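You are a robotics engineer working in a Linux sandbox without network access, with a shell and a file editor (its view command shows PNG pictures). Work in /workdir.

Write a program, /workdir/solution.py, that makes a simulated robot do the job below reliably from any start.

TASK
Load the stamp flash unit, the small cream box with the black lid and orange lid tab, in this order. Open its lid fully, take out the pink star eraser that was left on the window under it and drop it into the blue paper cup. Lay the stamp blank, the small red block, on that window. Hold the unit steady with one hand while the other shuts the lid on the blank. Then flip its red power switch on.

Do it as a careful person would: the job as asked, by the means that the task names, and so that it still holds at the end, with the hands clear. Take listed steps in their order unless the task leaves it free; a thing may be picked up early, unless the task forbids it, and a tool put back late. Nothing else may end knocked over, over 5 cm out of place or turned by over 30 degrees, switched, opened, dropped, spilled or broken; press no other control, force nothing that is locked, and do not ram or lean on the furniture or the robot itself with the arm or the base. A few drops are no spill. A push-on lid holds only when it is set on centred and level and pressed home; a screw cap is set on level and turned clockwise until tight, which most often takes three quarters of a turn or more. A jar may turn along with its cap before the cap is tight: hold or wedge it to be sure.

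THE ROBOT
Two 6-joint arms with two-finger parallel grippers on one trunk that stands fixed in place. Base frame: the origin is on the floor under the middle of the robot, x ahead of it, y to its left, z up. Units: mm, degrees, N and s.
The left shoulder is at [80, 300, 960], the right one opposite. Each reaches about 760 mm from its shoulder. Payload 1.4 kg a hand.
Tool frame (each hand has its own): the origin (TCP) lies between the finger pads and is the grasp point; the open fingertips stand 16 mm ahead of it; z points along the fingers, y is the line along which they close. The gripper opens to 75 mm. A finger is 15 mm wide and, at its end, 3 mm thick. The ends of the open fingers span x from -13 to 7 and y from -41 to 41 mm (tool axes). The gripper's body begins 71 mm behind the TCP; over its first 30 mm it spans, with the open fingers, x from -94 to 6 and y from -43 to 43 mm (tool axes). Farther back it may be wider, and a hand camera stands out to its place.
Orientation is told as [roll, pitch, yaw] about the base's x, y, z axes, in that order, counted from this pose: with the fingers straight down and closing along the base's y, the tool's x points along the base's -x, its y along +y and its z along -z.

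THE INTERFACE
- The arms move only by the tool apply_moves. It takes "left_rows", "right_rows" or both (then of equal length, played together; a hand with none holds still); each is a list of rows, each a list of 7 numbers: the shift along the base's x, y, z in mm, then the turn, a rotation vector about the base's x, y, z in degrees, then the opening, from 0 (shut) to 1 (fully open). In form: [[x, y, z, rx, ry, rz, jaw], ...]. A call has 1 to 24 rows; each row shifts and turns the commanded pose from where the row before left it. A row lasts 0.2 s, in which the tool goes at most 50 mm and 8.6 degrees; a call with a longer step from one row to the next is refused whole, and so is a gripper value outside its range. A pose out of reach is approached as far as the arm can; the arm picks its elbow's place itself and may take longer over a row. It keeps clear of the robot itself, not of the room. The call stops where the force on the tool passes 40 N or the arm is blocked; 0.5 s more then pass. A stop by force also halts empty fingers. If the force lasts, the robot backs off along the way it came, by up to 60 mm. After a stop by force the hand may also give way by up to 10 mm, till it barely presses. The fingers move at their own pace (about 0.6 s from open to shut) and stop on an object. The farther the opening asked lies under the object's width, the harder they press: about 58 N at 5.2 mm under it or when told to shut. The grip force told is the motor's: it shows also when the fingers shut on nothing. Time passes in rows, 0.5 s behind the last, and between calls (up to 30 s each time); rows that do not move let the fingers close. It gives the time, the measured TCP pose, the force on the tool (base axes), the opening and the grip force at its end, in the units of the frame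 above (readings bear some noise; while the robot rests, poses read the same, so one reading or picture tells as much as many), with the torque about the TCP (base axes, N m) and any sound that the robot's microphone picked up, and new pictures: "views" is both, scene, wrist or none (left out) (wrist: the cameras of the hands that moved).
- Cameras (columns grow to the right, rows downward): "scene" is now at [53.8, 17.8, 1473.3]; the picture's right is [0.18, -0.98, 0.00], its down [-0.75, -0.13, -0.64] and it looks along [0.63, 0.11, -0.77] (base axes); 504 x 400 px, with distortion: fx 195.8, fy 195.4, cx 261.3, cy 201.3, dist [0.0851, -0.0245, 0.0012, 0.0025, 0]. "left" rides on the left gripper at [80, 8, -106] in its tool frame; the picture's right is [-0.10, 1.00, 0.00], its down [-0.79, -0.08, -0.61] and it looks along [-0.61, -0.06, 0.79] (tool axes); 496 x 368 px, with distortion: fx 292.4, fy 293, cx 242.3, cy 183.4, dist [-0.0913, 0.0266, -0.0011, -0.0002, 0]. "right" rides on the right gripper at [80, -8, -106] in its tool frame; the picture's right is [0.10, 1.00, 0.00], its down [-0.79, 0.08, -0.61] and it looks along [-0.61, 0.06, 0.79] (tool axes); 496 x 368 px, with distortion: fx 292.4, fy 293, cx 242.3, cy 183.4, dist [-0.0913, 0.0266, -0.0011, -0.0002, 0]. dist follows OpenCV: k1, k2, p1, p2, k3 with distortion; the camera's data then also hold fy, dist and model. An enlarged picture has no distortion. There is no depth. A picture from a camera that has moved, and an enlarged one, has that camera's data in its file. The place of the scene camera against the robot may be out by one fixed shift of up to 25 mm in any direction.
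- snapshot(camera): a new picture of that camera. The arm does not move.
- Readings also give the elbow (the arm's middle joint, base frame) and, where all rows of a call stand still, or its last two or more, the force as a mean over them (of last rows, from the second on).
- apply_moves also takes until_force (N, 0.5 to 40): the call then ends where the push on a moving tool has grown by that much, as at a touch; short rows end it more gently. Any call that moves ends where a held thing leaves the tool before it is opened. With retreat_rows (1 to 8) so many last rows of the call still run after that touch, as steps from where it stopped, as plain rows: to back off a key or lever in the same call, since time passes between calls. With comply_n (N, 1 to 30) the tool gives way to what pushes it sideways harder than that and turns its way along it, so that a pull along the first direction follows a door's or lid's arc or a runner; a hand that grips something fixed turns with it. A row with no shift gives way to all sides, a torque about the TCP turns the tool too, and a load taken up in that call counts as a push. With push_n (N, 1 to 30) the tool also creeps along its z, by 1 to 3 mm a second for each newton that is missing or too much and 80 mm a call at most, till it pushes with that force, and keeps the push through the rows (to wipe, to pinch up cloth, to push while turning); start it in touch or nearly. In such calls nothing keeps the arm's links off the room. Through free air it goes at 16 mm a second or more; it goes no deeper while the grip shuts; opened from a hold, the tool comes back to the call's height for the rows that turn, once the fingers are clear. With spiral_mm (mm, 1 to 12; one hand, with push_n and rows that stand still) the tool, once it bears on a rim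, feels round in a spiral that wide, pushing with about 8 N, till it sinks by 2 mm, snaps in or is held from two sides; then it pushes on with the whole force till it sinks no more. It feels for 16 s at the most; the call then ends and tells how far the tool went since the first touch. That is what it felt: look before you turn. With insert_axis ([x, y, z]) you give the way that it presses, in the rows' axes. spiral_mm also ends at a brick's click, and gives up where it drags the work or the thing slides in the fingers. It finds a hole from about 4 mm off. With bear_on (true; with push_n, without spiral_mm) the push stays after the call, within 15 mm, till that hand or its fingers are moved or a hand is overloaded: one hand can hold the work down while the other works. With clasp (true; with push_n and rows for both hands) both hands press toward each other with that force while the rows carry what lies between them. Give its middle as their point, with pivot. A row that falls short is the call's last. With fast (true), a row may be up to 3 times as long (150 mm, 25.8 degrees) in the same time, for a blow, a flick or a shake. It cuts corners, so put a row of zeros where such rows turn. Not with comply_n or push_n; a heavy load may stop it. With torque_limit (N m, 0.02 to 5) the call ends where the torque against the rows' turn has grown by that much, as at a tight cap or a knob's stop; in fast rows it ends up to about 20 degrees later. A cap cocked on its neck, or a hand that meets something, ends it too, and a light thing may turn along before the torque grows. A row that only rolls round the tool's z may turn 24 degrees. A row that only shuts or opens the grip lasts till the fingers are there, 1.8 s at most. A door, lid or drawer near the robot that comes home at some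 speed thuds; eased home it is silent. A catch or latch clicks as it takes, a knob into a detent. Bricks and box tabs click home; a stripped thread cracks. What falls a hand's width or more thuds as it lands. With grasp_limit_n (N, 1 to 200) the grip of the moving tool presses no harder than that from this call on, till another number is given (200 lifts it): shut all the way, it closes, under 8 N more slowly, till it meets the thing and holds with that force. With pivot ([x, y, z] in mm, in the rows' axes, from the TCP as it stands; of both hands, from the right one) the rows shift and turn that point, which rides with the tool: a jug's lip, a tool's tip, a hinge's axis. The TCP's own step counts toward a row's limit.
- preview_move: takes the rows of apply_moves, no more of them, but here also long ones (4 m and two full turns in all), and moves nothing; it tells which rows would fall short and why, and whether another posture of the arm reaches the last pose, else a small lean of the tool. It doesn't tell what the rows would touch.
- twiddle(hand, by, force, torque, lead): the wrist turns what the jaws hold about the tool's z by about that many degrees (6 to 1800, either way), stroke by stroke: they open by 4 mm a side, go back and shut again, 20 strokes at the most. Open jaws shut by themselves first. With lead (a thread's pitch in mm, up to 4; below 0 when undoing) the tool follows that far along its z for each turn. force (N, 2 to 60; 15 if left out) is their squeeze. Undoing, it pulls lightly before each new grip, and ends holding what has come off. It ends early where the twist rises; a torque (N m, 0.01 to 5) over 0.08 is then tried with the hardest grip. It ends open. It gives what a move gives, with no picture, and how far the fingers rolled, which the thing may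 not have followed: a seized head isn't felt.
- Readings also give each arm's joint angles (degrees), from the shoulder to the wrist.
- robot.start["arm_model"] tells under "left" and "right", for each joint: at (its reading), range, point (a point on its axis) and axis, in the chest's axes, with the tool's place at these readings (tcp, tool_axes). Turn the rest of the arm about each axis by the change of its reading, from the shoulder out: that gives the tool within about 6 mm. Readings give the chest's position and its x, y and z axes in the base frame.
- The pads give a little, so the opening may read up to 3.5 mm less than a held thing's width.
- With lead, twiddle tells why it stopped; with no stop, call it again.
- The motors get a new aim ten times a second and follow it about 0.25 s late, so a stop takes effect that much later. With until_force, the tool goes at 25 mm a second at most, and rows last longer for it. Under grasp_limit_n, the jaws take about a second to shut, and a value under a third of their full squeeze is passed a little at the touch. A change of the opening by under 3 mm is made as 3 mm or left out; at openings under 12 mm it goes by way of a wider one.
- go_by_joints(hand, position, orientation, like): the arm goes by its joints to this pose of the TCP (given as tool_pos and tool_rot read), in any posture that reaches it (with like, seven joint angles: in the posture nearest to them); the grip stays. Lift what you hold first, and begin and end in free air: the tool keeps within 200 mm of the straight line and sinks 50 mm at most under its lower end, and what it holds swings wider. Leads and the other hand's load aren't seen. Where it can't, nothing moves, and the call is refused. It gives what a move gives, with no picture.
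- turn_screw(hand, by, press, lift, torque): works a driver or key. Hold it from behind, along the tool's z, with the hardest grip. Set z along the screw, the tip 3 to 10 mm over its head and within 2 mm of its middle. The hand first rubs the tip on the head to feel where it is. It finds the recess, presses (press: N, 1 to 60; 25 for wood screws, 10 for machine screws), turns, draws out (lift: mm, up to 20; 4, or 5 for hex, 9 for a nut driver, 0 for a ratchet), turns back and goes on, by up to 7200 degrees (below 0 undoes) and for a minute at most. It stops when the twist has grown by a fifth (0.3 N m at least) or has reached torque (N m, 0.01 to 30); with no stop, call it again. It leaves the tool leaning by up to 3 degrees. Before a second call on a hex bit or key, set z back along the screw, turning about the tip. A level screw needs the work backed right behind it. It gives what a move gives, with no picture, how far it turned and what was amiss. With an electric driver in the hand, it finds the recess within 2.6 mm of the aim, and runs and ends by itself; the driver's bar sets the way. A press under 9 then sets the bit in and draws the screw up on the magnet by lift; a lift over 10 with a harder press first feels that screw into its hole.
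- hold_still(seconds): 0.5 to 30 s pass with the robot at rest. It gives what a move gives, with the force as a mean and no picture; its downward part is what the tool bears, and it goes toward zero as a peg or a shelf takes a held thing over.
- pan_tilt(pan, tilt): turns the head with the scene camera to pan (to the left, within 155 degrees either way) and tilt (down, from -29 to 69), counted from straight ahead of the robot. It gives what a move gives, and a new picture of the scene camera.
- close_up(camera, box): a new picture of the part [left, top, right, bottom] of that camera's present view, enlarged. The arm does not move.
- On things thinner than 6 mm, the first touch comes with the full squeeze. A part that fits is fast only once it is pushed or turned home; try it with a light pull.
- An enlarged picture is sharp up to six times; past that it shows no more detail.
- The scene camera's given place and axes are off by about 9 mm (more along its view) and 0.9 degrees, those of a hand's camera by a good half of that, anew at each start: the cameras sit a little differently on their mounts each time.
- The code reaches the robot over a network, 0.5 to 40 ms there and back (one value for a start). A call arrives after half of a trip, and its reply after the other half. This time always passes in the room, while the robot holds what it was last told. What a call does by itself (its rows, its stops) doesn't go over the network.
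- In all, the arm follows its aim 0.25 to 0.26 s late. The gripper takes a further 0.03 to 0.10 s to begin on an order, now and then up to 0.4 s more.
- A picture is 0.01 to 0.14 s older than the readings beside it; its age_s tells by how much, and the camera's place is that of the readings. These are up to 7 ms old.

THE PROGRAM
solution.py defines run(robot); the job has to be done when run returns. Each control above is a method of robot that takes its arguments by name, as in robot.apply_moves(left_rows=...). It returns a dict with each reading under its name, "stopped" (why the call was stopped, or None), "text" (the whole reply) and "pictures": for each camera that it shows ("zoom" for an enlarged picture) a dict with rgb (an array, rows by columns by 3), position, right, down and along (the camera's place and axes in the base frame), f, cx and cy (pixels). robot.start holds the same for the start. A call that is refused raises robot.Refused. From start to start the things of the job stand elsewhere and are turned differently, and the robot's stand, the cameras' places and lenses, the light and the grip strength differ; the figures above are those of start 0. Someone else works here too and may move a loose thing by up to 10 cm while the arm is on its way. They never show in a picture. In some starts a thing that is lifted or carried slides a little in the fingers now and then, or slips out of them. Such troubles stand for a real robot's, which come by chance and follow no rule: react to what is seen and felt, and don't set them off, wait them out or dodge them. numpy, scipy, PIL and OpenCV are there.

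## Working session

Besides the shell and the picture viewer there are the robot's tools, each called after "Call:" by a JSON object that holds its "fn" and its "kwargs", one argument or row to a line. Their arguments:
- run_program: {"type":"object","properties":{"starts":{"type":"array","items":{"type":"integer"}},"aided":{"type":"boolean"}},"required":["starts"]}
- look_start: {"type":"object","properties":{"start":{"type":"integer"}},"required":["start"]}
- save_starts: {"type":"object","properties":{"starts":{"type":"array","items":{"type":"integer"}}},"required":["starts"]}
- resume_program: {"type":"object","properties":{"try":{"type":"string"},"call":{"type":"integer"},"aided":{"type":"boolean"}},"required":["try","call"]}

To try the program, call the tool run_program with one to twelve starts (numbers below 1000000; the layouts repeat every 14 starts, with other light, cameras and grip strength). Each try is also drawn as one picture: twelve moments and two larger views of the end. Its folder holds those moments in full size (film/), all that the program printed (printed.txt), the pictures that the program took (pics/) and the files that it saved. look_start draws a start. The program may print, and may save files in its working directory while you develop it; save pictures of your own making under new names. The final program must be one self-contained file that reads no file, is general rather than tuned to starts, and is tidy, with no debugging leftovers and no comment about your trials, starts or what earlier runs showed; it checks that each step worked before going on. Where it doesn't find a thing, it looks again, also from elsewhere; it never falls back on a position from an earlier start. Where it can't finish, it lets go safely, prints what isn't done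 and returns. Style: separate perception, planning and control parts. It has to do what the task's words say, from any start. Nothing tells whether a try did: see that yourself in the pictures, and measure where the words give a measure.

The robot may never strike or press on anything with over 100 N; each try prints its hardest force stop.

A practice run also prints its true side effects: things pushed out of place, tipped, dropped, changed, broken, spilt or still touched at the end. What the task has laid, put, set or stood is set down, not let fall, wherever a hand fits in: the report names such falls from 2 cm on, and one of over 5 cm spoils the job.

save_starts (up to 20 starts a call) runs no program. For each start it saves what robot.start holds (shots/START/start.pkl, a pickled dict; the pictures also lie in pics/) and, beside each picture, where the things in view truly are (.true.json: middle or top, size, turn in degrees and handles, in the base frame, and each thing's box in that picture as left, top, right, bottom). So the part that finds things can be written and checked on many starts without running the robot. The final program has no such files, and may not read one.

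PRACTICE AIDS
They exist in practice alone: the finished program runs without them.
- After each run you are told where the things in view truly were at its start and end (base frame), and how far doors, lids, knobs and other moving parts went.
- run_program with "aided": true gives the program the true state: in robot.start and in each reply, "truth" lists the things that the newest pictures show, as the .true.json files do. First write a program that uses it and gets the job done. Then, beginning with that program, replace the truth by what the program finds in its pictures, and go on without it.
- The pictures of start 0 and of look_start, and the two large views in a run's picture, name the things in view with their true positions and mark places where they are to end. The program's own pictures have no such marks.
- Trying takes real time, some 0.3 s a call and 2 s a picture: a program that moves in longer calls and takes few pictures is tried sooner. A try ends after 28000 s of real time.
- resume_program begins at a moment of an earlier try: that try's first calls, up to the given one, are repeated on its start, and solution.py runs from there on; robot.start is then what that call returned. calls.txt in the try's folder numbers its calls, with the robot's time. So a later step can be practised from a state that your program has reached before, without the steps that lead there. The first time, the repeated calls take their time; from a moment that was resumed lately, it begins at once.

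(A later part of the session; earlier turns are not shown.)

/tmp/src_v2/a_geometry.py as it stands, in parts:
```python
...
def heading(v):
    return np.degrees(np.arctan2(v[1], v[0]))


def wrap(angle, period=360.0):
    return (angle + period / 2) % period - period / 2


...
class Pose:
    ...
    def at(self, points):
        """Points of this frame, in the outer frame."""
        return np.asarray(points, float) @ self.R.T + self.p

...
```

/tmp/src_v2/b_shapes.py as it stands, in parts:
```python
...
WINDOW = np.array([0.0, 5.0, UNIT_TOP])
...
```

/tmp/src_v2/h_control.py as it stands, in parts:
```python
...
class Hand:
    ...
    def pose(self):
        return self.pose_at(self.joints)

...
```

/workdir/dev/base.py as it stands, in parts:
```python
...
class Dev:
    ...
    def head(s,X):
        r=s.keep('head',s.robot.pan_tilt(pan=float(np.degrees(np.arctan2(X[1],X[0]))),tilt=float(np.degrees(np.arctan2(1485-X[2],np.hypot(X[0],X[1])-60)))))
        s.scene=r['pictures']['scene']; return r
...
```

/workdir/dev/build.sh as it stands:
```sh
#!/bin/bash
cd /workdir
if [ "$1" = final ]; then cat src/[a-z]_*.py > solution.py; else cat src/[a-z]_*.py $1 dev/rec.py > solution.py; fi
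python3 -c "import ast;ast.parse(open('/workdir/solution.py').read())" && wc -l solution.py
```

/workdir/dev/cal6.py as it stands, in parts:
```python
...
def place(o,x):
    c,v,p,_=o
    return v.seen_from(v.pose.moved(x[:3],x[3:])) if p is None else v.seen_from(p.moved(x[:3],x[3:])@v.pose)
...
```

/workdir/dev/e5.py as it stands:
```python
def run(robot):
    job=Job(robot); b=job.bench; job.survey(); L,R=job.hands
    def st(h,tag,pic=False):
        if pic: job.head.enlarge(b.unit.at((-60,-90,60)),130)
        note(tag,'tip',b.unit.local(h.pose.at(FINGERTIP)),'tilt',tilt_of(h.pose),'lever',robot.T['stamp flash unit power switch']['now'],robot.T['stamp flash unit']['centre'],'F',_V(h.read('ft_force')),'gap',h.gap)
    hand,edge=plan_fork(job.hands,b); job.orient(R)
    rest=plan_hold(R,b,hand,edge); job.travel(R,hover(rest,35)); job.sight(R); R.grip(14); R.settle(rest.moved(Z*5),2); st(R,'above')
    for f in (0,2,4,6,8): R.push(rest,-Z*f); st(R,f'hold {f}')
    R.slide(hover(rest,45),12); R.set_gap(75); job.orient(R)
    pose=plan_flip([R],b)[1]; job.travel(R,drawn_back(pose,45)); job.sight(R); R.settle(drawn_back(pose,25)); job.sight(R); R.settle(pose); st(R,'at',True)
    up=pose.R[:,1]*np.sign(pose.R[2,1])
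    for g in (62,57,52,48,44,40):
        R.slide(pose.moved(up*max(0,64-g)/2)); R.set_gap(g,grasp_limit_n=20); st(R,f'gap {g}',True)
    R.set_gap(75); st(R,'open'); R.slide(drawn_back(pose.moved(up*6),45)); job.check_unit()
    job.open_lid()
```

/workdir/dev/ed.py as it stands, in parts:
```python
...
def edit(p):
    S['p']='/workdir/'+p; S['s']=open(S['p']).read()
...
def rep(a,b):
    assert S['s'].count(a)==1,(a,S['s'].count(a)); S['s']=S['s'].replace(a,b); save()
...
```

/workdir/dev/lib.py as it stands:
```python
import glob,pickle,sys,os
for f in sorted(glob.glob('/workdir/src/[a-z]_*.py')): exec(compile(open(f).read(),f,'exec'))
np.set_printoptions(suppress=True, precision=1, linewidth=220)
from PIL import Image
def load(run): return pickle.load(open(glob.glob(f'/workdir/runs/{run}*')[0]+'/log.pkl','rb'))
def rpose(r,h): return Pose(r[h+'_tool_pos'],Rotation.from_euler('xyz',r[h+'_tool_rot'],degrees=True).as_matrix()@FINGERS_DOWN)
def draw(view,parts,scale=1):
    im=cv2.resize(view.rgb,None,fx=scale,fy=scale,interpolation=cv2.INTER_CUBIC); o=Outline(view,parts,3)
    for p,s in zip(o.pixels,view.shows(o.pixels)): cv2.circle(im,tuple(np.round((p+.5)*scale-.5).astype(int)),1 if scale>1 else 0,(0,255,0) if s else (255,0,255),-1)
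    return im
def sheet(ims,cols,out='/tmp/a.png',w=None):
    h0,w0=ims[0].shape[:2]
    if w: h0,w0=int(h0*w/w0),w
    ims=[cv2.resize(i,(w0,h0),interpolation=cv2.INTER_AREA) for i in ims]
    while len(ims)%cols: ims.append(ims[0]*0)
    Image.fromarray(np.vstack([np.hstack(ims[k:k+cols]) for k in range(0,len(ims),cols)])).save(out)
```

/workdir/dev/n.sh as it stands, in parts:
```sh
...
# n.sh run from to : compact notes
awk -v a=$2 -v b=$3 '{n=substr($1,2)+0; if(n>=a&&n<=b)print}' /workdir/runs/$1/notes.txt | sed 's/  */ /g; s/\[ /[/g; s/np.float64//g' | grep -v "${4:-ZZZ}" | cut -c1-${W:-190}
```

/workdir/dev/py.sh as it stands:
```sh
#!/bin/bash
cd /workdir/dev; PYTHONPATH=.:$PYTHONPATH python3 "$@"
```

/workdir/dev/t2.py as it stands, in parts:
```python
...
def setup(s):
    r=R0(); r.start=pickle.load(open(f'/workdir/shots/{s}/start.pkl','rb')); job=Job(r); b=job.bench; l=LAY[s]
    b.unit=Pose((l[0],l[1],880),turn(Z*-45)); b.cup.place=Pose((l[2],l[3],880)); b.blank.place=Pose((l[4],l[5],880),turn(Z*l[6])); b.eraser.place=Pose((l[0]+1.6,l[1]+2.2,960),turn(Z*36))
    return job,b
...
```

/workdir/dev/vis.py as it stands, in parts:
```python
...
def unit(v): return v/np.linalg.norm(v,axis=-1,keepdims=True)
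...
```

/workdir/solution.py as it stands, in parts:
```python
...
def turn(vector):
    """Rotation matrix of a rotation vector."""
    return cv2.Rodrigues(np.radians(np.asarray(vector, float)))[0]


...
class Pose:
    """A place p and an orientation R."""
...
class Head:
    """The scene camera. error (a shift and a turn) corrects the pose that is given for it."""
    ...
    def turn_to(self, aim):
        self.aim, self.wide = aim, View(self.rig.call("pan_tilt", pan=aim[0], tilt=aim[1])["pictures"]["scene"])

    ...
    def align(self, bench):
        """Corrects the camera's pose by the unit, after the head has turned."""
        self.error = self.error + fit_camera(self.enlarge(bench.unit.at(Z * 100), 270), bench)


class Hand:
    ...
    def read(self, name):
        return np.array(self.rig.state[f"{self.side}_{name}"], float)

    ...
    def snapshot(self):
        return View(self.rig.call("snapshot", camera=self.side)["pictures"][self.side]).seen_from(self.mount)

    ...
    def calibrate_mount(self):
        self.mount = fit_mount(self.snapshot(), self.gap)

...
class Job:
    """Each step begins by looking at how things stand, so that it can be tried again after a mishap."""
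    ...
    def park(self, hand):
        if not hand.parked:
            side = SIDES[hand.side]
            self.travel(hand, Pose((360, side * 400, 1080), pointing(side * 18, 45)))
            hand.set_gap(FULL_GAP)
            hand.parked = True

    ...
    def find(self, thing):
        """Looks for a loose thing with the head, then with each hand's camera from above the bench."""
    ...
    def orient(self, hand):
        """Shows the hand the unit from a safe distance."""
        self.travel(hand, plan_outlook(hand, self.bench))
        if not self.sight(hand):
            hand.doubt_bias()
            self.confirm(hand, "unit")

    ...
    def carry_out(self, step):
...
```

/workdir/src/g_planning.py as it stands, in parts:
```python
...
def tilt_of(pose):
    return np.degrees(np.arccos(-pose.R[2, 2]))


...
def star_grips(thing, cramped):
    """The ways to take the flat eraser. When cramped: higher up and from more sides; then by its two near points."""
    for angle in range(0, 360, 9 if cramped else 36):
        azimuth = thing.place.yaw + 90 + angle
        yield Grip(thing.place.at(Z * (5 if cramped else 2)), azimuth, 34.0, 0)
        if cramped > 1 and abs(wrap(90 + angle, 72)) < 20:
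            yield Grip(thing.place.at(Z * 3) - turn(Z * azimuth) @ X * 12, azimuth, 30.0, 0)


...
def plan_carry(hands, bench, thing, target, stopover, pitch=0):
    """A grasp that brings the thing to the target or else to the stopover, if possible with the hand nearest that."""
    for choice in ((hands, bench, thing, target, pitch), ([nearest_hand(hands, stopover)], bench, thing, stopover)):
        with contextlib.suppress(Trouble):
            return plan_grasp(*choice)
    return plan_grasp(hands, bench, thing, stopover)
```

```bash
cd /workdir; cp dev/final_v2.py solution.py; for s in 2 5 6 9 13; do echo "--- $s"; sed 's/  */ /g; s/\[ /[/g; s/np.float64//g' runs/037_start$s/notes.txt | grep -A200 "== bin_eraser" | grep "grasp\| gap \|hold\|pink\|PRINT\|thing blank True" | sed 's/Grip(spot=array([^)]*)//' | cut -c1-170; done
```

```text
--- 2
[59] grasp right tilt 50.00 grip , azimuth=(377.93467862770615), width=30.0, skew=0) rel 50.00 pitch 0 to [69.6 -272.6 90. ] az 17.93 4.26
[61] grasp right tilt 50.00 grip , azimuth=(377.93467862770615), width=30.0, skew=0) rel 50.00 pitch 0 to [69.6 -272.6 90. ] az 17.93 4.26
[70] gap right 0.00 31.50 26.00
[73] hold [-3.1 -1.8 3.1 1.2] share 0.86 era94/109
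[75] hold [0.9 -0.4 -2.2 2.2] share 0.85 era120/142
[76] gap right 57.50 57.50 0.20
[79] gap right 75.00 74.50 0.10
[82] pink False
[88] gap right 75.00 74.50 0.10
[88] pink True
[91] thing blank True [472.1 193.5 881.4] u [-257. 55.8 0. ] -12 0
[91] grasp left tilt 45.00 grip , azimuth=(-36.305050538339984), width=(30.6), skew=-24) rel 60.00 pitch 0 to [-0. 5. 80.] az -36.31 -30.18
[93] grasp left tilt 45.00 grip , azimuth=(-36.305050538339984), width=(30.6), skew=-24) rel 60.00 pitch 0 to [-0. 5. 80.] az -36.31 -30.18
[98] PRINT lay_blank: the left hand does not see the blank where it was
[100] gap left 75.00 75.00 0.10
[103] thing blank True [529.7 196.6 881.4] u [-218.5 98.8 0. ] -12 0
[103] grasp left tilt 45.00 grip , azimuth=(-35.972770033989036), width=(30.6), skew=-24) rel 60.00 pitch 0 to [-0. 5. 80.] az -35.97 -30.18
[105] grasp left tilt 45.00 grip , azimuth=(-35.972770033989036), width=(30.6), skew=-24) rel 60.00 pitch 0 to [-0. 5. 80.] az -35.97 -30.18
[115] gap left 0.00 31.50 26.40
[119] hold [-0.1 0.3 3.3 6.2] share 0.89 bla35/37 bla16/20
[125] gap left 57.50 57.50 0.10
[128] gap left 75.00 75.00 0.10
[130] thing blank True [612.6 -24.1 961.4] u [-3.7 1.7 80. ] 149 0
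--- 5
[62] grasp right tilt 45.00 grip , azimuth=(377.49558237679537), width=30.0, skew=0) rel 45.00 pitch 0 to [75.2 -282.6 90. ] az 17.50 -10.28
[64] grasp right tilt 45.00 grip , azimuth=(377.49558237679537), width=30.0, skew=0) rel 45.00 pitch 0 to [75.2 -282.6 90. ] az 17.50 -10.28
[74] gap right 0.00 31.20 29.20
[77] hold [-1.3 -2.2 0.2 2.4] share 0.92 era89/97
[79] hold [1.8 -0.5 -2.9 2.8] share 0.81 era100/124
[80] gap right 57.20 57.20 0.00
[83] gap right 75.00 75.00 0.00
[86] pink False
[90] gap right 75.00 75.00 0.10
[90] pink True
[93] thing blank True [478. 161.1 880.5] u [-298.9 100.3 0. ] 119 0
[93] grasp left tilt 50.00 grip , azimuth=(323.04262605734414), width=(30.6), skew=24) rel 65.00 pitch 0 to [-0. 5. 80.] az -36.96 -36.71
[95] grasp left tilt 50.00 grip , azimuth=(323.04262605734414), width=(30.6), skew=24) rel 65.00 pitch 0 to [-0. 5. 80.] az -36.96 -36.71
[104] gap left 0.00 31.40 25.90
[108] hold [-2.5 0.3 4.5 3.4] share 0.86 bla30/35 bla13/15
[111] gap left 57.40 57.40 0.00
[114] gap left 75.00 75.00 0.00
[116] thing blank True [623.1 -118.8 960.5] u [1.9 5.9 80. ] 143 0
--- 6
[62] grasp right tilt 55.00 grip , azimuth=(377.7197376619106), width=30.0, skew=0) rel 55.00 pitch 0 to [62.8 -288. 90. ] az 17.72 -5.19
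[64] grasp right tilt 55.00 grip , azimuth=(377.7197376619106), width=30.0, skew=0) rel 55.00 pitch 0 to [62.8 -288. 90. ] az 17.72 -5.19
[76] gap right 0.00 31.30 27.30
[79] hold [1.8 0.3 -3.7 1.3] share 0.82 era117/143
[81] hold [-2.2 -2.2 3.7 0.1] share 0.92 era129/140
[82] gap right 57.30 57.10 0.10
[85] gap right 75.00 75.10 0.00
[88] pink False
[92] gap right 75.00 75.10 0.10
[92] pink True
[95] thing blank True [555.7 80.4 879.4] u [-219.9 28.1 0. ] -30 0
[95] grasp right tilt 45.00 grip , azimuth=(47.73035126984452), width=(53.0), skew=-12) rel 55.00 pitch 0 to [-0. 5. 80.] az 47.73 18.20
[97] grasp right tilt 45.00 grip , azimuth=(47.73035126984452), width=(53.0), skew=-12) rel 55.00 pitch 0 to [-0. 5. 80.] az 47.73 18.20
[109] gap right 0.00 56.80 27.40
[112] hold [-0.8 -0.3 -0.6 -0.7] share 0.63 bla35/49 bla13/27
[115] gap right 75.00 75.10 0.00
[118] gap right 75.00 75.10 0.00
[120] thing blank True [701.6 -89.6 959.4] u [3.5 11. 80. ] 120 0
--- 9
[61] grasp right tilt 55.00 grip , azimuth=(387.1723775219848), width=30.0, skew=0) rel 55.00 pitch 0 to [93.7 -259.7 90. ] az 27.17 10.63
[63] grasp right tilt 55.00 grip , azimuth=(387.1723775219848), width=30.0, skew=0) rel 55.00 pitch 0 to [93.7 -259.7 90. ] az 27.17 10.63
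[75] gap right 0.00 31.40 27.30
[78] hold [-3.4 0.5 2.9 -1.6] share 0.84 era134/159
[80] hold [-2.4 -0.4 3.4 0.1] share 0.87 era141/163
[81] gap right 57.40 57.40 0.00
[84] gap right 75.00 74.40 0.10
[87] pink False
[93] gap right 75.00 74.40 0.10
[93] pink True
[96] thing blank True [445.4 255.8 879.8] u [-286.6 26. 0. ] 107 0
[96] grasp left tilt 45.00 grip , azimuth=(311.27109239613884), width=(30.6), skew=24) rel 50.00 pitch 0 to [0. 5. 80.] az -48.73 -24.57
[98] grasp left tilt 45.00 grip , azimuth=(311.27109239613884), width=(30.6), skew=24) rel 50.00 pitch 0 to [0. 5. 80.] az -48.73 -24.57
[109] gap left 0.00 31.40 28.80
[112] hold [0.4 0.2 4.4 8.2] share 0.86 bla44/44 bla11/20
[116] gap left 57.40 57.40 0.10
[119] gap left 75.00 75.10 0.10
[121] thing blank True [632. 37.3 959.8] u [-0.2 3.8 80. ] 155 0
--- 13
[59] grasp left tilt 50.00 grip , azimuth=(331.1987724486171), width=30.0, skew=0) rel 60.00 pitch 0 to [84.3 -239.3 90. ] az -28.80 -48.00
[61] grasp left tilt 50.00 grip , azimuth=(331.1987724486171), width=30.0, skew=0) rel 60.00 pitch 0 to [84.3 -239.3 90. ] az -28.80 -48.00
[73] gap left 0.00 31.80 27.10
[76] hold [1.5 -0.6 -4.4 1.6] share 0.95 era126/133
[79] hold [0. 0.1 0.1 0.3] share 0.95 era126/133
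[80] gap left 57.80 57.80 0.10
[83] gap left 75.00 74.80 0.00
[86] pink True
[89] thing blank True [470.2 311.1 880.6] u [-275.3 95.6 0. ] 101 0
[89] grasp left tilt 45.00 grip , azimuth=(305.3116001129747), width=(30.6), skew=24) rel 50.00 pitch 0 to [-0. 5. 80.] az -54.69 -24.42
[91] grasp left tilt 45.00 grip , azimuth=(305.3116001129747), width=(30.6), skew=24) rel 50.00 pitch 0 to [-0. 5. 80.] az -54.69 -24.42
[102] gap left 0.00 31.60 28.90
[106] hold [4.7 -0.8 7.8 9.3] share 0.96 bla54/54 bla17/20
[110] gap left 57.20 57.20 0.00
[113] gap left 75.00 75.00 0.10
[115] thing blank True [607.5 52.3 960.6] u [3.9 7.2 80. ] 154 0
```

```bash
cd /workdir; cat > /tmp/e.py <<'E'
from ed import *
edit('src/g_planning.py')
rep('''When cramped: higher up and from more sides; then by its two near points."""''','''When cramped: higher up and from more sides; then by its near points."""''')
rep('''        if cramped > 1 and abs(wrap(90 + angle, 72)) < 20:
''','''        if cramped > 1:
''')
E
dev/py.sh /tmp/e.py; cat > dev/t19.py <<'E'
from t2 import *
def one(s):
    job,b=setup(s); b.lid=100; out=[]
    for t,tg,st in ((b.eraser,b.cup.place.at(Z*90),b.unit.at((-15,-55,80))),(b.blank,b.unit.at(WINDOW),b.unit.p+[-160,200,0])):
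        g=plan_carry(job.hands,b,t,tg,st); out.append(f'{g.hand.side[0]} {np.round(g.pose.p,1)} t{tilt_of(g.pose):.0f} az{heading(g.pose.R[:,2]):.0f} o{g.opening:.0f} r{tilt_of(g.release):.0f}'); b.eraser.place=None
    return f'{s} '+' | '.join(out)
print(*map(one,range(14)),sep='\n')
E
dev/py.sh t19.py > /tmp/new.txt; mv src /tmp/src_new; cp -r dev/src_v2 src; dev/py.sh t19.py > /tmp/old.txt; rm -r src; mv /tmp/src_new src; diff /tmp/old.txt /tmp/new.txt && echo same nominal plans; diff dev/src_v2/g_planning.py src/g_planning.py; diff dev/src_v2/i_job.py src/i_job.py
```

```text
same nominal plans
12c12,14
< Grasp = namedtuple("Grasp", "hand pose width opening release pitch")
---
> BRUSH_COST = 500.0  # makes a way that may brush the cup the last resort
> Grip = namedtuple("Grip", "spot azimuth width skew")  # where the pads go, from which heading, how far apart and askew
> Grasp = namedtuple("Grasp", "hand pose grip opening release pitch")
212,215c214,224
< def grips(thing, cramped):
<     """The headings from which a hand can take the thing, with the width between the jaws."""
<     if thing.name == "eraser" and thing.upright:
<         return [(thing.place.yaw + 90 + angle, 34.0) for angle in range(0, 360, 9 if cramped else 36)]
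---
> def star_grips(thing, cramped):
>     """The ways to take the flat eraser. When cramped: higher up and from more sides; then by its near points."""
>     for angle in range(0, 360, 9 if cramped else 36):
>         azimuth = thing.place.yaw + 90 + angle
>         yield Grip(thing.place.at(Z * (5 if cramped else 2)), azimuth, 34.0, 0)
>         if cramped > 1:
>             yield Grip(thing.place.at(Z * 3) - turn(Z * azimuth) @ X * 12, azimuth, 30.0, 0)
> 
> 
> def block_grips(thing, cramped):
>     """The ways to take a thing by two sides. When very cramped: also by its near end, and askew."""
217c226,232
<     return [(thing.place.yaw + 90 * k, extent[1 - k % 2]) for k in range(4)]
---
>     for quarter in range(4):
>         azimuth, width, depth = thing.place.yaw + 90 * quarter, extent[1 - quarter % 2], extent[quarter % 2]
>         middle = thing.place.at(Z * 5)
>         near_end = thing.place.at(Z * 0.4 * min(extent)) - turn(Z * azimuth) @ X * 0.28 * depth
>         skews = range(-24, 25, 12) if depth > width else (-12, 0, 12)
>         for spot, skew in itertools.product((middle, near_end), skews) if cramped > 1 else [(middle, 0)]:
>             yield Grip(spot, azimuth + skew, width, skew)
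231a247,252
> def approach_cost(points, pose, bench):
>     """What it costs to pass near the cup on the way down to the pose."""
>     room = min(clearance(points, hover(pose, height), bench.cup.parts()) for height in range(0, 61, 12))
>     return max(0, 24 - room) ** 2 / 8 + BRUSH_COST * (room < 8)
> 
> 
233c254
<     """Grasps with their costs. Cramped ones open the jaws less, take the thing higher up and lie closer together."""
---
>     """Grasps with their costs. cramped (0 to 2) tells how far the search goes; cramped jaws open less."""
235d255
<     spot = thing.place.p + Z * (2 if thing is bench.eraser and not cramped else 5)
243c263,264
<     for azimuth, width in grips(thing, cramped):
---
>     for grip in (star_grips if thing is bench.eraser and thing.upright else block_grips)(thing, cramped):
>         spot, azimuth, width, skew = grip
247c268
<         opening = open_gap(width, cramped)
---
>         opening = open_gap(width + 0.6 * abs(skew), cramped)
255c276
<                 cost += effort(hand, hover(pose), points, obstacles) / 2 + 8 * repeats
---
>                 cost += effort(hand, hover(pose), points, obstacles) / 2 + approach_cost(points, pose, bench)
258c279
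<                 yield cost, Grasp(hand, pose, width, opening, release, pitch)
---
>                 yield cost + 8 * repeats + abs(skew) / 4, Grasp(hand, pose, grip, opening, release, pitch)
266c287
<     for cramped in (False, True):
---
>     for cramped in range(3):
268c289
<         if any(np.isfinite(cost) for cost, _ in options):
---
>         if any(cost < BRUSH_COST for cost, _ in options):
146c146
<         if not 0.6 * grasp.width < hand.gap < grasp.width + 6:
---
>         if not 0.6 * grasp.grip.width < hand.gap < grasp.grip.width + 6 + 0.4 * abs(grasp.grip.skew):
147a148
>         thing.place = thing.shifted((0, 0, grasp.grip.skew))  # the jaws have squared it
```

```bash
cd /workdir; time dev/py.sh t17.py 400 /tmp/after2.pkl
```

```text
near 262 no plan 0 [] relay 0 time 0.7 max 6.4
[(0, 'cup', 0, 'rest', 0), (5, 'cup', 0, 'rest', 14), (10, 'cup', 0, 'rest', 42), (15, 'cup', 0, 'rest', 65), (20, 'cup', 3, 'rest', 93)]
far 138 no plan 25 [(18, 12, 'blank', 45, 50, 63), (19, 8, 'eraser', 46, 19, 41), (35, 1, 'eraser', 31, 53, 54), (54, 4, 'blank', 35, 34, 45), (59, 11, 'eraser', 18, 50, 43), (87, 8, 'eraser', 49, 19, 43), (116, 3, 'blank', 37, 31, 44), (126, 4, 'blank', 70, -12, 35), (142, 0, 'blank', 67, 27, 58), (157, 0, 'eraser', 51, 36, 56), (165, 8, 'eraser', 44, 51, 63), (174, 4, 'blank', 68, 20, 57), (200, 0, 'blank', 51, 19, 42), (209, 9, 'eraser', 43, 48, 61), (218, 8, 'blank', 22, 48, 48), (243, 12, 'eraser', 33, 50, 53), (253, 8, 'eraser', 60, 45, 69), (263, 11, 'eraser', 40, 48, 58), (275, 3, 'eraser', 66, 19, 55), (286, 4, 'blank', 64, 24, 57), (325, 0, 'eraser', 46, 53, 66), (328, 3, 'blank', 66, 5, 44), (346, 7, 'blank', -15, 52, 21), (372, 8, 'blank', 65, 19, 54), (386, 4, 'blank', 53, 34, 57)] relay 0 time 1.9 max 15.0
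[(0, 'cup', 0, 'rest', 0), (5, 'cup', 0, 'rest', 26), (10, 'cup', 0, 'rest', 58), (15, 'cup', 0, 'rest', 81), (20, 'cup', 2, 'rest', 93)]
real	5m50.381s
user	11m35.669s
sys	0m0.440s
```

```bash
cd /workdir; dev/build.sh final; cp solution.py dev/final_v3.py; md5sum solution.py; awk 'length>120' solution.py; python3 -m pyflakes solution.py 2>&1 | head; grep -n "open(\|pickle\|truth\|imwrite" solution.py
```

```text
1754 solution.py
55f9dcfd02a38459d7878371dd8c8ed2  solution.py
python3.13: No module named pyflakes
```

Call:
{"fn": "run_program", "kwargs": {
  "starts": [511,517]
}}

```text
start 511: the program ran to its end; ended at 353 s after 204 calls; force stops 0; side effects: none; picture: runs/038_start511/film.png
truly, at the start (base frame, mm): flash unit lid middle [683.0, -37.0, 991.0], turned to -0.0 degrees (shut 0.0, open 100.0); treat cup middle [564.0, -260.0, 915.0], turned 105.0 degrees; stamp blank middle [598.0, 137.0, 891.0], turned -36.0 degrees; stamp flash unit middle [670.0, -50.0, 931.0], turned -45.0 degrees; stamp flash unit power switch middle [547.0, -74.0, 916.0], turned to -0.0 degrees (shut 0.0, open 48.0); sign pouch middle [524.0, 394.0, 882.0], turned -93.0 degrees; sign pouch middle [520.0, 400.0, 881.0], turned -91.0 degrees; bunting flag middle [525.0, -420.0, 880.0], its own corners [[460.0, -365.0, 880.0], [460.0, -475.0, 880.0], [590.0, -475.0, 880.0], [590.0, -365.0, 880.0]], 100% lying open; mini notebook drawer middle [631.0, 318.0, 759.0], slid to 0.0 (shut 0.0, open 315.0); heat bench ribbon spool drawer middle [631.0, -348.0, 759.0], slid to 0.0 (shut 0.0, open 315.0); stamp flash unit flash button middle [674.0, -145.0, 964.0], slid to -0.0 (shut 0.0, open 3.0); presser foot middle [710.0, -326.0, 995.0], slid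 to 30.0 (shut 0.0, open 30.0); bar tack machine power switch middle [637.0, -570.0, 984.0], turned to -0.0 degrees (shut 0.0, open 48.0); laminator middle [760.0, 390.0, 960.0], turned -90.0 degrees; thread reel middle [700.0, -490.0, 1154.0], turned -90.0 degrees
truly, at the end (base frame, mm): flash unit lid middle [683.0, -37.0, 992.0], turned to 0.2 degrees (shut 0.0, open 100.0); treat cup middle [564.0, -260.0, 915.0], turned 105.0 degrees; stamp blank middle [677.0, -48.0, 971.0], turned -31.0 degrees; flash window top [672.0, -48.0, 960.0], turned -45.0 degrees; stamp flash unit middle [670.0, -50.0, 931.0], turned -45.0 degrees; stamp flash unit power switch middle [548.0, -73.0, 928.0], turned to 48.0 degrees (shut 0.0, open 48.0); sign pouch middle [520.0, 400.0, 881.0], turned -91.0 degrees; sign pouch middle [524.0, 394.0, 882.0], turned -93.0 degrees; bunting flag middle [525.0, -420.0, 880.0], its own corners [[460.0, -365.0, 880.0], [460.0, -475.0, 880.0], [590.0, -475.0, 880.0], [590.0, -365.0, 880.0]], 100% lying open; laminator power switch middle [630.0, 425.0, 934.0], turned to -0.0 degrees (shut 0.0, open 48.0); bar tack machine sew button middle [632.0, -490.0, 934.0], slid to -0.0 (shut 0.0, open 3.0); tacker needle bar middle [700.0, -355.0, 1026.0], slid to -0.0 (shut 0.0, open 40.0); bar tack machine power switch middle [637.0, -570.0, 984.0], turned to -0.0 degrees (shut 0.0, open 48.0); presser foot middle [710.0, -326.0, 995.0], slid to 30.0 (shut 0.0, open 30.0); thread reel middle [700.0, -490.0, 1154.0], turned -90.0 degrees; stamp flash unit flash button middle [674.0, -145.0, 964.0], slid to -0.0 (shut 0.0, open 3.0)
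truly, parts that move: flash unit lid turns from 0 (shut) to 100 (open) degrees: -0 at the start, -0 to 100 on the way, 0.2 at the end; stamp flash unit power switch turns from 0 (shut) to 48 (open) degrees: -0 at the start, -0 to 48 on the way, 48 at the end; mini notebook drawer slides from 0 (shut) to 315 (open) mm: 0 at the start, 0 to 0 on the way, 0 at the end; heat bench ribbon spool drawer slides from 0 (shut) to 315 (open) mm: 0 at the start, 0 to 0 on the way, 0 at the end; stamp flash unit flash button slides from 0 (shut) to 3 (open) mm: -0 at the start, -0 to -0 on the way, -0 at the end; presser foot slides from 0 (shut) to 30 (open) mm: 30 at the start, 30 to 30 on the way, 30 at the end; bar tack machine power switch turns from 0 (shut) to 48 (open) degrees: -0 at the start, -0 to -0 on the way, -0 at the end; laminator power switch turns from 0 (shut) to 48 (open) degrees: -0 at the start, -0 to -0 on the way, -0 at the end
Done: the eraser is in the cup, the blank lies under the shut lid, and the unit is on.

start 517: the program ran to its end; ended at 338 s after 198 calls; force stops 0; side effects: none; picture: runs/038_start517/film.png
truly, at the start (base frame, mm): flash unit lid middle [633.0, 63.0, 991.0], turned to -0.0 degrees (shut 0.0, open 100.0); treat cup middle [510.0, -179.0, 915.0], turned 40.0 degrees; stamp blank middle [492.0, 313.0, 891.0], turned 101.0 degrees; stamp flash unit middle [620.0, 50.0, 931.0], turned -45.0 degrees; stamp flash unit power switch middle [497.0, 26.0, 916.0], turned to -0.0 degrees (shut 0.0, open 48.0); bunting flag middle [475.0, -320.0, 880.0], its own corners [[410.0, -265.0, 880.0], [410.0, -375.0, 880.0], [540.0, -375.0, 880.0], [540.0, -265.0, 880.0]], 100% lying open; sign pouch middle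 [474.0, 494.0, 882.0], turned -93.0 degrees; sign pouch middle [470.0, 500.0, 881.0], turned -91.0 degrees; bar tack machine sew button middle [582.0, -390.0, 934.0], slid to -0.0 (shut 0.0, open 3.0); heat bench ribbon spool drawer middle [581.0, -248.0, 759.0], slid to 0.0 (shut 0.0, open 315.0); mini notebook drawer middle [581.0, 418.0, 759.0], slid to 0.0 (shut 0.0, open 315.0); bar tack machine power switch middle [587.0, -470.0, 984.0], turned to -0.0 degrees (shut 0.0, open 48.0); laminator power switch middle [580.0, 525.0, 934.0], turned to -0.0 degrees (shut 0.0, open 48.0); presser foot middle [660.0, -226.0, 995.0], slid to 30.0 (shut 0.0, open 30.0); stamp flash unit flash button middle [624.0, -45.0, 964.0], slid to -0.0 (shut 0.0, open 3.0); thread reel middle [650.0, -390.0, 1154.0], turned -90.0 degrees
truly, at the end (base frame, mm): flash unit lid middle [633.0, 63.0, 992.0], turned to 0.3 degrees (shut 0.0, open 100.0); treat cup middle [510.0, -179.0, 915.0], turned 40.0 degrees; stamp blank middle [625.0, 55.0, 971.0], turned 69.0 degrees; flash window top [622.0, 52.0, 960.0], turned -45.0 degrees; stamp flash unit middle [620.0, 50.0, 931.0], turned -45.0 degrees; stamp flash unit power switch middle [497.0, 26.0, 928.0], turned to 47.5 degrees (shut 0.0, open 48.0); bunting flag middle [475.0, -320.0, 880.0], its own corners [[410.0, -265.0, 880.0], [410.0, -375.0, 880.0], [540.0, -375.0, 880.0], [540.0, -265.0, 880.0]], 100% lying open; sign pouch middle [474.0, 494.0, 882.0], turned -93.0 degrees; sign pouch middle [470.0, 500.0, 881.0], turned -91.0 degrees; bar tack machine power switch middle [587.0, -470.0, 984.0], turned to -0.0 degrees (shut 0.0, open 48.0); bar tack machine sew button middle [582.0, -390.0, 934.0], slid to -0.0 (shut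 0.0, open 3.0); thread reel middle [650.0, -390.0, 1154.0], turned -90.0 degrees; laminator power switch middle [580.0, 525.0, 934.0], turned to -0.0 degrees (shut 0.0, open 48.0); tacker handwheel middle [650.0, -523.0, 1085.0], turned to 0.0 degrees (shut 0.0, open 360.0); tacker needle bar middle [650.0, -255.0, 1026.0], slid to -0.0 (shut 0.0, open 40.0); presser foot middle [660.0, -226.0, 995.0], slid to 30.0 (shut 0.0, open 30.0)
truly, parts that move: flash unit lid turns from 0 (shut) to 100 (open) degrees: -0 at the start, -0 to 100 on the way, 0.3 at the end; stamp flash unit power switch turns from 0 (shut) to 48 (open) degrees: -0 at the start, -0 to 47.5 on the way, 47.5 at the end; bar tack machine sew button slides from 0 (shut) to 3 (open) mm: -0 at the start, -0 to -0 on the way, -0 at the end; heat bench ribbon spool drawer slides from 0 (shut) to 315 (open) mm: 0 at the start, 0 to 0 on the way, 0 at the end; mini notebook drawer slides from 0 (shut) to 315 (open) mm: 0 at the start, 0 to 0 on the way, 0 at the end; bar tack machine power switch turns from 0 (shut) to 48 (open) degrees: -0 at the start, -0 to -0 on the way, -0 at the end; laminator power switch turns from 0 (shut) to 48 (open) degrees: -0 at the start, -0 to -0 on the way, -0 at the end; presser foot slides from 0 (shut) to 30 (open) mm: 30 at the start, 30 to 30 on the way, 30 at the end
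Done: the eraser is in the cup, the blank lies under the shut lid, and the unit is on.
```

```bash
cd /workdir; cat > dev/e_res.py <<'E'


def run(robot):
    job=Job(robot); b=job.bench
    blank_case=robot.start['time']>200
    b.unit=Pose((670,-50,880) if blank_case else (620,50,880),turn(Z*-45)); b.lid=100.
    for h in job.hands:
        h.parked=True
        h.calibrate_mount()
    job.head.turn_to(Head.AIMS[0]); job.head.align(b)
    job.find(b.cup); job.find(b.blank)
    for h in job.hands: job.orient(h); job.park(h)
    job.carry_out(job.lay_blank if blank_case else job.bin_eraser)
E
cat src/[a-z]_*.py > /tmp/s.py; python3 - <<'E'
s=open('/tmp/s.py').read()+open('/workdir/dev/e_res.py').read()
s=s.replace("    job=Job(robot); b=job.bench\n","    pics={c:robot.snapshot(camera=c)['pictures'][c] for c in ('left','right')}; robot.start['pictures']=pics\n    job=Job(robot); b=job.bench\n")
open('/workdir/solution.py','w').write(s+open('/workdir/dev/rec.py').read())
E
cat dev/e_under.py | head -30
```

```text
# experiment: the first look under the lid fails
_ra=blank_in_gap; _looks=[0]
def blank_in_gap(v,t):
    _looks[0]+=1; return _ra(v,t) and _looks[0]!=2
```

Call:
{"fn": "resume_program", "kwargs": {
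  "try": "034_start511",
  "call": 206
}}

```text
start 511: the program ran to its end; ended at 446 s after 49 calls; force stops 0; side effects: none; picture: runs/039_start511/film.png
truly, at the start (base frame, mm): flash unit lid middle [683.0, -37.0, 991.0], turned to -0.0 degrees (shut 0.0, open 100.0); treat cup middle [564.0, -260.0, 915.0], turned 105.0 degrees; stamp blank middle [598.0, 137.0, 891.0], turned -36.0 degrees; stamp flash unit middle [670.0, -50.0, 931.0], turned -45.0 degrees; stamp flash unit power switch middle [547.0, -74.0, 916.0], turned to -0.0 degrees (shut 0.0, open 48.0); sign pouch middle [524.0, 394.0, 882.0], turned -93.0 degrees; sign pouch middle [520.0, 400.0, 881.0], turned -91.0 degrees; bunting flag middle [525.0, -420.0, 880.0], its own corners [[460.0, -365.0, 880.0], [460.0, -475.0, 880.0], [590.0, -475.0, 880.0], [590.0, -365.0, 880.0]], 100% lying open; mini notebook drawer middle [631.0, 318.0, 759.0], slid to 0.0 (shut 0.0, open 315.0); heat bench ribbon spool drawer middle [631.0, -348.0, 759.0], slid to 0.0 (shut 0.0, open 315.0); stamp flash unit flash button middle [674.0, -145.0, 964.0], slid to -0.0 (shut 0.0, open 3.0); presser foot middle [710.0, -326.0, 995.0], slid to 30.0 (shut 0.0, open 30.0); bar tack machine power switch middle [637.0, -570.0, 984.0], turned to -0.0 degrees (shut 0.0, open 48.0); laminator middle [760.0, 390.0, 960.0], turned -90.0 degrees; thread reel middle [700.0, -490.0, 1154.0], turned -90.0 degrees
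truly, at the end (base frame, mm): flash unit lid middle [739.0, 19.0, 1055.0], turned to 100.0 degrees (shut 0.0, open 100.0); treat cup middle [564.0, -260.0, 915.0], turned 105.0 degrees; stamp blank middle [671.0, -49.0, 971.0], turned 24.0 degrees; flash window top [672.0, -48.0, 960.0], turned -45.0 degrees; stamp flash unit middle [670.0, -50.0, 931.0], turned -45.0 degrees; stamp flash unit power switch middle [548.0, -74.0, 916.0], turned to -0.0 degrees (shut 0.0, open 48.0); sign pouch middle [520.0, 400.0, 881.0], turned -91.0 degrees; sign pouch middle [524.0, 394.0, 882.0], turned -93.0 degrees; bunting flag middle [525.0, -420.0, 880.0], its own corners [[460.0, -365.0, 880.0], [460.0, -475.0, 880.0], [590.0, -475.0, 880.0], [590.0, -365.0, 880.0]], 100% lying open; laminator power switch middle [630.0, 425.0, 934.0], turned to -0.0 degrees (shut 0.0, open 48.0); bar tack machine sew button middle [632.0, -490.0, 934.0], slid to -0.0 (shut 0.0, open 3.0); bar tack machine power switch middle [637.0, -570.0, 984.0], turned to -0.0 degrees (shut 0.0, open 48.0); tacker needle bar middle [700.0, -355.0, 1026.0], slid to -0.0 (shut 0.0, open 40.0); thread reel middle [700.0, -490.0, 1154.0], turned -90.0 degrees; presser foot middle [710.0, -326.0, 995.0], slid to 30.0 (shut 0.0, open 30.0); tacker handwheel middle [700.0, -623.0, 1085.0], turned to 0.0 degrees (shut 0.0, open 360.0)
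truly, parts that move: flash unit lid turns from 0 (shut) to 100 (open) degrees: -0 at the start, -0 to 100 on the way, 100 at the end; stamp flash unit power switch turns from 0 (shut) to 48 (open) degrees: -0 at the start, -0 to -0 on the way, -0 at the end; mini notebook drawer slides from 0 (shut) to 315 (open) mm: 0 at the start, 0 to 0 on the way, 0 at the end; heat bench ribbon spool drawer slides from 0 (shut) to 315 (open) mm: 0 at the start, 0 to 0 on the way, 0 at the end; stamp flash unit flash button slides from 0 (shut) to 3 (open) mm: -0 at the start, -0 to -0 on the way, -0 at the end; presser foot slides from 0 (shut) to 30 (open) mm: 30 at the start, 30 to 30 on the way, 30 at the end; bar tack machine power switch turns from 0 (shut) to 48 (open) degrees: -0 at the start, -0 to -0 on the way, -0 at the end; tacker handwheel turns from 0 (shut) to 360 (open) degrees: 0 at the start, 0 to 0 on the way, 0 at the end
```

Call:
{"fn": "resume_program", "kwargs": {
  "try": "034_start517",
  "call": 87
}}

```text
start 517: the program ran to its end; ended at 223 s after 67 calls; force stops 0; side effects: none; picture: runs/040_start517/film.png
truly, at the start (base frame, mm): flash unit lid middle [633.0, 63.0, 991.0], turned to -0.0 degrees (shut 0.0, open 100.0); treat cup middle [510.0, -179.0, 915.0], turned 40.0 degrees; stamp blank middle [492.0, 313.0, 891.0], turned 101.0 degrees; stamp flash unit middle [620.0, 50.0, 931.0], turned -45.0 degrees; stamp flash unit power switch middle [497.0, 26.0, 916.0], turned to -0.0 degrees (shut 0.0, open 48.0); bunting flag middle [475.0, -320.0, 880.0], its own corners [[410.0, -265.0, 880.0], [410.0, -375.0, 880.0], [540.0, -375.0, 880.0], [540.0, -265.0, 880.0]], 100% lying open; sign pouch middle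 [474.0, 494.0, 882.0], turned -93.0 degrees; sign pouch middle [470.0, 500.0, 881.0], turned -91.0 degrees; bar tack machine sew button middle [582.0, -390.0, 934.0], slid to -0.0 (shut 0.0, open 3.0); heat bench ribbon spool drawer middle [581.0, -248.0, 759.0], slid to 0.0 (shut 0.0, open 315.0); mini notebook drawer middle [581.0, 418.0, 759.0], slid to 0.0 (shut 0.0, open 315.0); bar tack machine power switch middle [587.0, -470.0, 984.0], turned to -0.0 degrees (shut 0.0, open 48.0); laminator power switch middle [580.0, 525.0, 934.0], turned to -0.0 degrees (shut 0.0, open 48.0); presser foot middle [660.0, -226.0, 995.0], slid to 30.0 (shut 0.0, open 30.0); stamp flash unit flash button middle [624.0, -45.0, 964.0], slid to -0.0 (shut 0.0, open 3.0); thread reel middle [650.0, -390.0, 1154.0], turned -90.0 degrees
truly, at the end (base frame, mm): flash unit lid middle [689.0, 119.0, 1055.0], turned to 100.0 degrees (shut 0.0, open 100.0); star eraser middle [511.0, -181.0, 891.0], turned -122.0 degrees; treat cup middle [510.0, -179.0, 915.0], turned 40.0 degrees; stamp blank middle [492.0, 313.0, 891.0], turned 101.0 degrees; flash window top [622.0, 52.0, 960.0], turned -45.0 degrees; stamp flash unit middle [620.0, 50.0, 931.0], turned -45.0 degrees; stamp flash unit power switch middle [498.0, 26.0, 916.0], turned to -0.0 degrees (shut 0.0, open 48.0); sign pouch middle [474.0, 494.0, 882.0], turned -93.0 degrees; sign pouch middle [470.0, 500.0, 881.0], turned -91.0 degrees; bar tack machine power switch middle [587.0, -470.0, 984.0], turned to -0.0 degrees (shut 0.0, open 48.0); bunting flag middle [475.0, -320.0, 880.0], its own corners [[410.0, -265.0, 880.0], [410.0, -375.0, 880.0], [540.0, -375.0, 880.0], [540.0, -265.0, 880.0]], 100% lying open; bar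 tack machine sew button middle [582.0, -390.0, 934.0], slid to -0.0 (shut 0.0, open 3.0); thread reel middle [650.0, -390.0, 1154.0], turned -90.0 degrees; laminator power switch middle [580.0, 525.0, 934.0], turned to -0.0 degrees (shut 0.0, open 48.0); tacker handwheel middle [650.0, -523.0, 1085.0], turned to 0.0 degrees (shut 0.0, open 360.0); tacker needle bar middle [650.0, -255.0, 1026.0], slid to -0.0 (shut 0.0, open 40.0)
truly, parts that move: flash unit lid turns from 0 (shut) to 100 (open) degrees: -0 at the start, -0 to 100 on the way, 100 at the end; stamp flash unit power switch turns from 0 (shut) to 48 (open) degrees: -0 at the start, -0 to -0 on the way, -0 at the end; bar tack machine sew button slides from 0 (shut) to 3 (open) mm: -0 at the start, -0 to -0 on the way, -0 at the end; heat bench ribbon spool drawer slides from 0 (shut) to 315 (open) mm: 0 at the start, 0 to 0 on the way, 0 at the end; mini notebook drawer slides from 0 (shut) to 315 (open) mm: 0 at the start, 0 to 0 on the way, 0 at the end; bar tack machine power switch turns from 0 (shut) to 48 (open) degrees: -0 at the start, -0 to -0 on the way, -0 at the end; laminator power switch turns from 0 (shut) to 48 (open) degrees: -0 at the start, -0 to -0 on the way, -0 at the end; presser foot slides from 0 (shut) to 30 (open) mm: 30 at the start, 30 to 30 on the way, 30 at the end
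bin_eraser: the right hand did not get to its place
```

```bash
cd /workdir; cp dev/final_v3.py solution.py; sed 's/  */ /g; s/\[ /[/g; s/np.float64//g' runs/040_start517/notes.txt | grep -A60 "== bin_eraser 0" | sed 's/Grip(spot=array([^)]*)//' | cut -c1-175 | grep -v "thing cup\|fit_unit\| gap " | head -48; echo; sed 's/  */ /g; s/\[ /[/g; s/np.float64//g' runs/039_start511/notes.txt | grep "grasp\|settle\| gap " | sed 's/Grip(spot=array([^)]*)//' | cut -c1-175
```

```text
[18] == bin_eraser 0 t 153.50
[18] == open_lid 0 t 153.50
[23] thing eraser True [620.3 -10.2 960. ] u [42.8 -42.3 80. ] 34 0
[23] grasp right tilt 55.00 grip , azimuth=(411.78838324343604), width=34.0, skew=0) rel 55.00 pitch 0 to [85.2 -239.8 90. ] az 51.79 14.94
[23] == take 0 t 153.50
[24] travel right err [-0.6 -1.3 -2.9]
[25] fix right OK [-35.9 -162.5 171.9] d [0.8 -0.4 -0.2] [-0.1 -0.1 -0.2] x [0.2 0. 0. 0. ] share 0.96 bod141/155 but23/23 dis36/36 lev11/12 lid118/118 pla28/29 tab6/7 win75/7
[25] grasp right tilt 55.00 grip , azimuth=(411.78838324343604), width=34.0, skew=0) rel 55.00 pitch 0 to [85.2 -239.8 90. ] az 51.79 14.94
[26] travel right err [1.3 -0. -27. ]
[27] PRINT bin_eraser: the right hand did not get to its place
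[27] == bin_eraser 1 t 165.40
[27] == open_lid 1 t 165.40
[28] travel right err [-1.6 2.7 18.3]
[32] thing eraser True [620.3 -10.2 960. ] u [42.8 -42.3 80. ] 34 0
[36] thing eraser True [620.3 -10.2 960. ] u [42.8 -42.3 80. ] 34 0
[36] grasp left tilt 50.00 grip , azimuth=(339.80722756279926), width=34.0, skew=0) rel 60.00 pitch 0 to [85.2 -239.8 90. ] az -20.19 -46.80
[36] == take 1 t 170.60
[37] travel left err [2.7 3.8 -2. ]
[38] fix left OK [-154.9 -54.4 173.1] d [-0. -0. 0.1] [0. -0. 0.] x [0.1 0. 0. 0. ] share 0.86 bod102/106 but12/13 dis18/32 lev10/12 lid46/56 pla17/32 tab0/0 win82/82
[38] grasp left tilt 50.00 grip , azimuth=(339.80722756279926), width=34.0, skew=0) rel 60.00 pitch 0 to [85.2 -239.8 90. ] az -20.19 -46.80
[39] travel left err [0. -3.5 5.2]
[43] settle left [16.3 -54.5 157.3] err [0.2 -0.1 0.9] [-0. -0.3 0.1] n 4
[44] fix left OK [16.7 -54.5 155.6] d [0.2 0.2 -2.5] [0.4 0.1 -0.5] x [0.2 -0. 0.1 -0.2] share 0.94 bod46/50 but19/22 era69/74 lid44/44 tab0/0 win45/46
[46] settle left [28.4 -48.7 125.3] err [4.1 0.2 -6.3] [0.1 -0.3 0.2] n 2
[47] fix left OK [32.5 -49.7 118.6] d [-0.1 -1.2 -0.3] [-0. 0.1 -0.2] x [0.2 0.6 -0.3 0.6] share 0.92 bod42/46 but15/23 dis6/6 era69/76 lid30/30 tab0/0 win53/53
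[49] ! {'heard': 'click'}
[51] settle left [39.8 -43.6 103.3] err [-2.1 0.1 1.1] [0.4 0.2 0.3] n 4
[52] ! {'heard': 'click, click'}
[55] == drop_in_cup 1 t 205.00
[56] travel left err [-2.2 1.4 -7.8]
[57] hold [2.1 2.2 -3.6 3.2] share 0.86 era130/151
[57] fix left OK [57.8 -235.5 124.9] d [-0.2 4.1 -3.7] [0.4 0.3 0.5] x [0. -1. -0.2 -0. ] share 1.00 cup68/68
[58] settle left [78.6 -242.7 103.8] err [-0.5 0.8 2.7] [-0.2 -0.1 0. ] n 1
[59] hold [-0. 0. 0. 0.2] share 0.87 era132/151
[59] fix left OK [78.1 -241.8 106.9] d [-0. 0.1 0.4] [0.1 -0.3 -0.1] x [0. 0.3 -0.3 0. ] share 0.99 cup70/71
[63] travel left err [0.4 -1.1 6.7]
[64] == eraser_is_in_cup 1 t 222.70
[67] pink True

[14] gap left 75.00 74.90 0.10
[18] gap right 75.00 74.90 0.10
[21] grasp right tilt 65.00 grip , azimuth=(-21.12945581871282), width=(30.6), skew=12) rel 65.00 pitch 0 to [-0. 5. 80.] az -21.13 22.48
[23] grasp right tilt 65.00 grip , azimuth=(-21.12945581871282), width=(30.6), skew=12) rel 65.00 pitch 0 to [-0. 5. 80.] az -21.13 22.48
[25] settle right [2.5 -58.3 161.8] err [0.9 -0.2 -3.8] [-0.2 0.3 -0.1] n 1
[28] settle right [17.1 -51.1 129.8] err [2.6 1.7 -2.7] [-0.2 -0.4 -0.4] n 2
[33] settle right [32. -44.4 107.8] err [0.2 -0.8 -1.6] [-0.3 0.7 0.2] n 4
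[36] gap right 0.00 31.50 27.80
[42] settle right [-6.8 -11.3 107.6] err [-0.1 0.7 0.7] [-0.1 -0.1 0.2] n 3
[44] gap right 57.50 57.40 0.00
[47] gap right 75.00 74.90 0.00
```

```bash
cd /workdir; cat > /tmp/x.py <<'E'
from lib import *
L=load('040_start517')
for i in (25,26,27,28,48,49,50,51,52,53):
    n,k,r=L[i]; h='right' if i<30 else 'left'
    print(i,n,{a:(len(b) if isinstance(b,list) else b) for a,b in k.items()},r.get('time'),r.get(h+'_tool_pos'),r.get(h+'_joint angles'),r.get(h+'_ft_force'),r.get(h+'_finger_gap'),r.get('heard'))
print(L[26][2]['text'][:1500])
print(L[0][2]['arm_model']['right']['range'])
E
dev/py.sh /tmp/x.py; for d in runs/037_start* runs/032_start41[4-7]; do echo $d; grep "==\|heard" $d/notes.txt | grep -B1 heard | grep -v "^--" | sed 's/ t .*//; s/ *! *//' | tr '\n' ' ' | cut -c1-700; echo; done; grep -h "travel" runs/03*/notes.txt | sed 's/.*err *\[//; s/\]//' | awk '{e=sqrt($1*$1+$2*$2+$3*$3); n++; if(e>12)m++; if(e>18)k++} END{print n,m,k}'
```

```text
25 snapshot {'camera': 'right'} None None None None None None
26 apply_moves {'right_rows': 8} 163.1 [609.6, -37.4, 997.7] [19.9, 58.7, 0.0, 22.5, 55.4, 64.2, -18.2] [10.0, 4.5, 0.4] 60.2 None
27 apply_moves {'right_rows': 8} 165.4 [612.0, -35.3, 1074.2] [19.8, 55.3, 0.0, 16.3, 55.2, 63.5, -18.3] [-5.4, -1.2, 0.6] 60.2 None
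28 apply_moves {'right_rows': 18} 169.6 [366.1, -391.7, 1088.3] [-16.2, -15.7, 0.0, 101.0, 51.7, 91.2, 1.2] [-1.5, 0.6, -5.1] 60.2 None
48 apply_moves {'left_rows': 7} 194.7 [625.8, -13.4, 985.2] [30.7, 58.9, 0.0, 28.2, 41.9, 99.3, 10.4] [3.9, -1.9, 2.0] 59.8 None
49 apply_moves {'left_rows': 4} 196.1 [625.7, -12.6, 983.3] [30.6, 58.8, 0.0, 28.6, 41.8, 99.3, 10.5] [0.6, -0.6, 0.7] 59.8 click
50 apply_moves {'left_rows': 4} 197.4 [620.7, -7.9, 984.9] [30.5, 58.8, 0.0, 27.2, 44.6, 99.6, 10.5] [-2.3, 0.2, -0.6] 59.8 None
51 apply_moves {'left_rows': 4} 198.8 [619.8, -8.2, 984.8] [30.5, 58.9, 0.0, 27.0, 45.0, 99.3, 10.5] [-4.0, 2.4, -0.3] 59.8 None
52 apply_moves {'left_rows': 6} 200.5 [618.3, -7.3, 982.5] [30.6, 56.9, 0.0, 31.3, 42.6, 99.4, 10.6] [5.6, -3.5, 3.6] 59.5 click, click
53 apply_moves {'left_rows': 1, 'grasp_limit_n': 30.0} 202.1 [617.4, -8.0, 978.8] [30.6, 56.7, 0.0, 32.4, 42.0, 99.4, 10.5] [3.7, -2.9, 2.6] 31.0 None
time: 163.1
left_tool_pos: [360.8, 395.2, 1079.9]
left_tool_rot: [-2.0, -45.0, 21.8]
left_ft_force: [1.5, -0.3, 1.1]
left_mean force: [1.48, 0.19, 1.43]
left_wrist_torque: [0.03, 0.05, -0.01]
left_finger_gap: 74.6
left_grasp_force: 0.1
left_joint angles: [-17.4, -18.9, 0.0, 106.3, 47.6, 91.2, 3.2]
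left_elbow: [-2.0, 279.9, 1210.1]
right_tool_pos: [609.6, -37.4, 997.7]
right_tool_rot: [7.4, -48.7, 45.1]
right_ft_force: [10.0, 4.5, 0.4]
right_mean force: [2.87, 1.13, 0.11]
right_wrist_torque: [-0.04, 0.18, -0.1]
right_finger_gap: 60.2
right_grasp_force: 0.0
right_joint angles: [19.9, 58.7, 0.0, 22.5, 55.4, 64.2, -18.2]
right_elbow: [290.9, -215.8, 1097.1]
right joints allow a turn about the tool's z of: [10.0, -100.0]
chest position: [0.1, -0.1, 959.8]
chest axes: [[1.0, 0.0, 0.0], [0.0, 1.0, 0.0], [0.0, 0.0, 1.0]]
head pan, tilt: [-0.1, 45.1]
[[-148.0, 173.0], [-88.0, 118.0], [0.0, 0.0], [2.0, 175.0], [-88.0, 88.0], [2.0, 178.0], [-118.0, 118.0]]
runs/037_start13

runs/037_start2

runs/037_start5

runs/037_start6

runs/037_start9

runs/032_start414
[182] == switch_on 0 [200]{'heard': 'click'} 

runs/032_start415
[174] == switch_on 0 [194]{'heard': 'click'} 

runs/032_start416
[174] == switch_on 0 [193]{'heard': 'click'} 

runs/032_start417
[232] == switch_on 0 [252]{'heard': 'click'} 

512 1 
```

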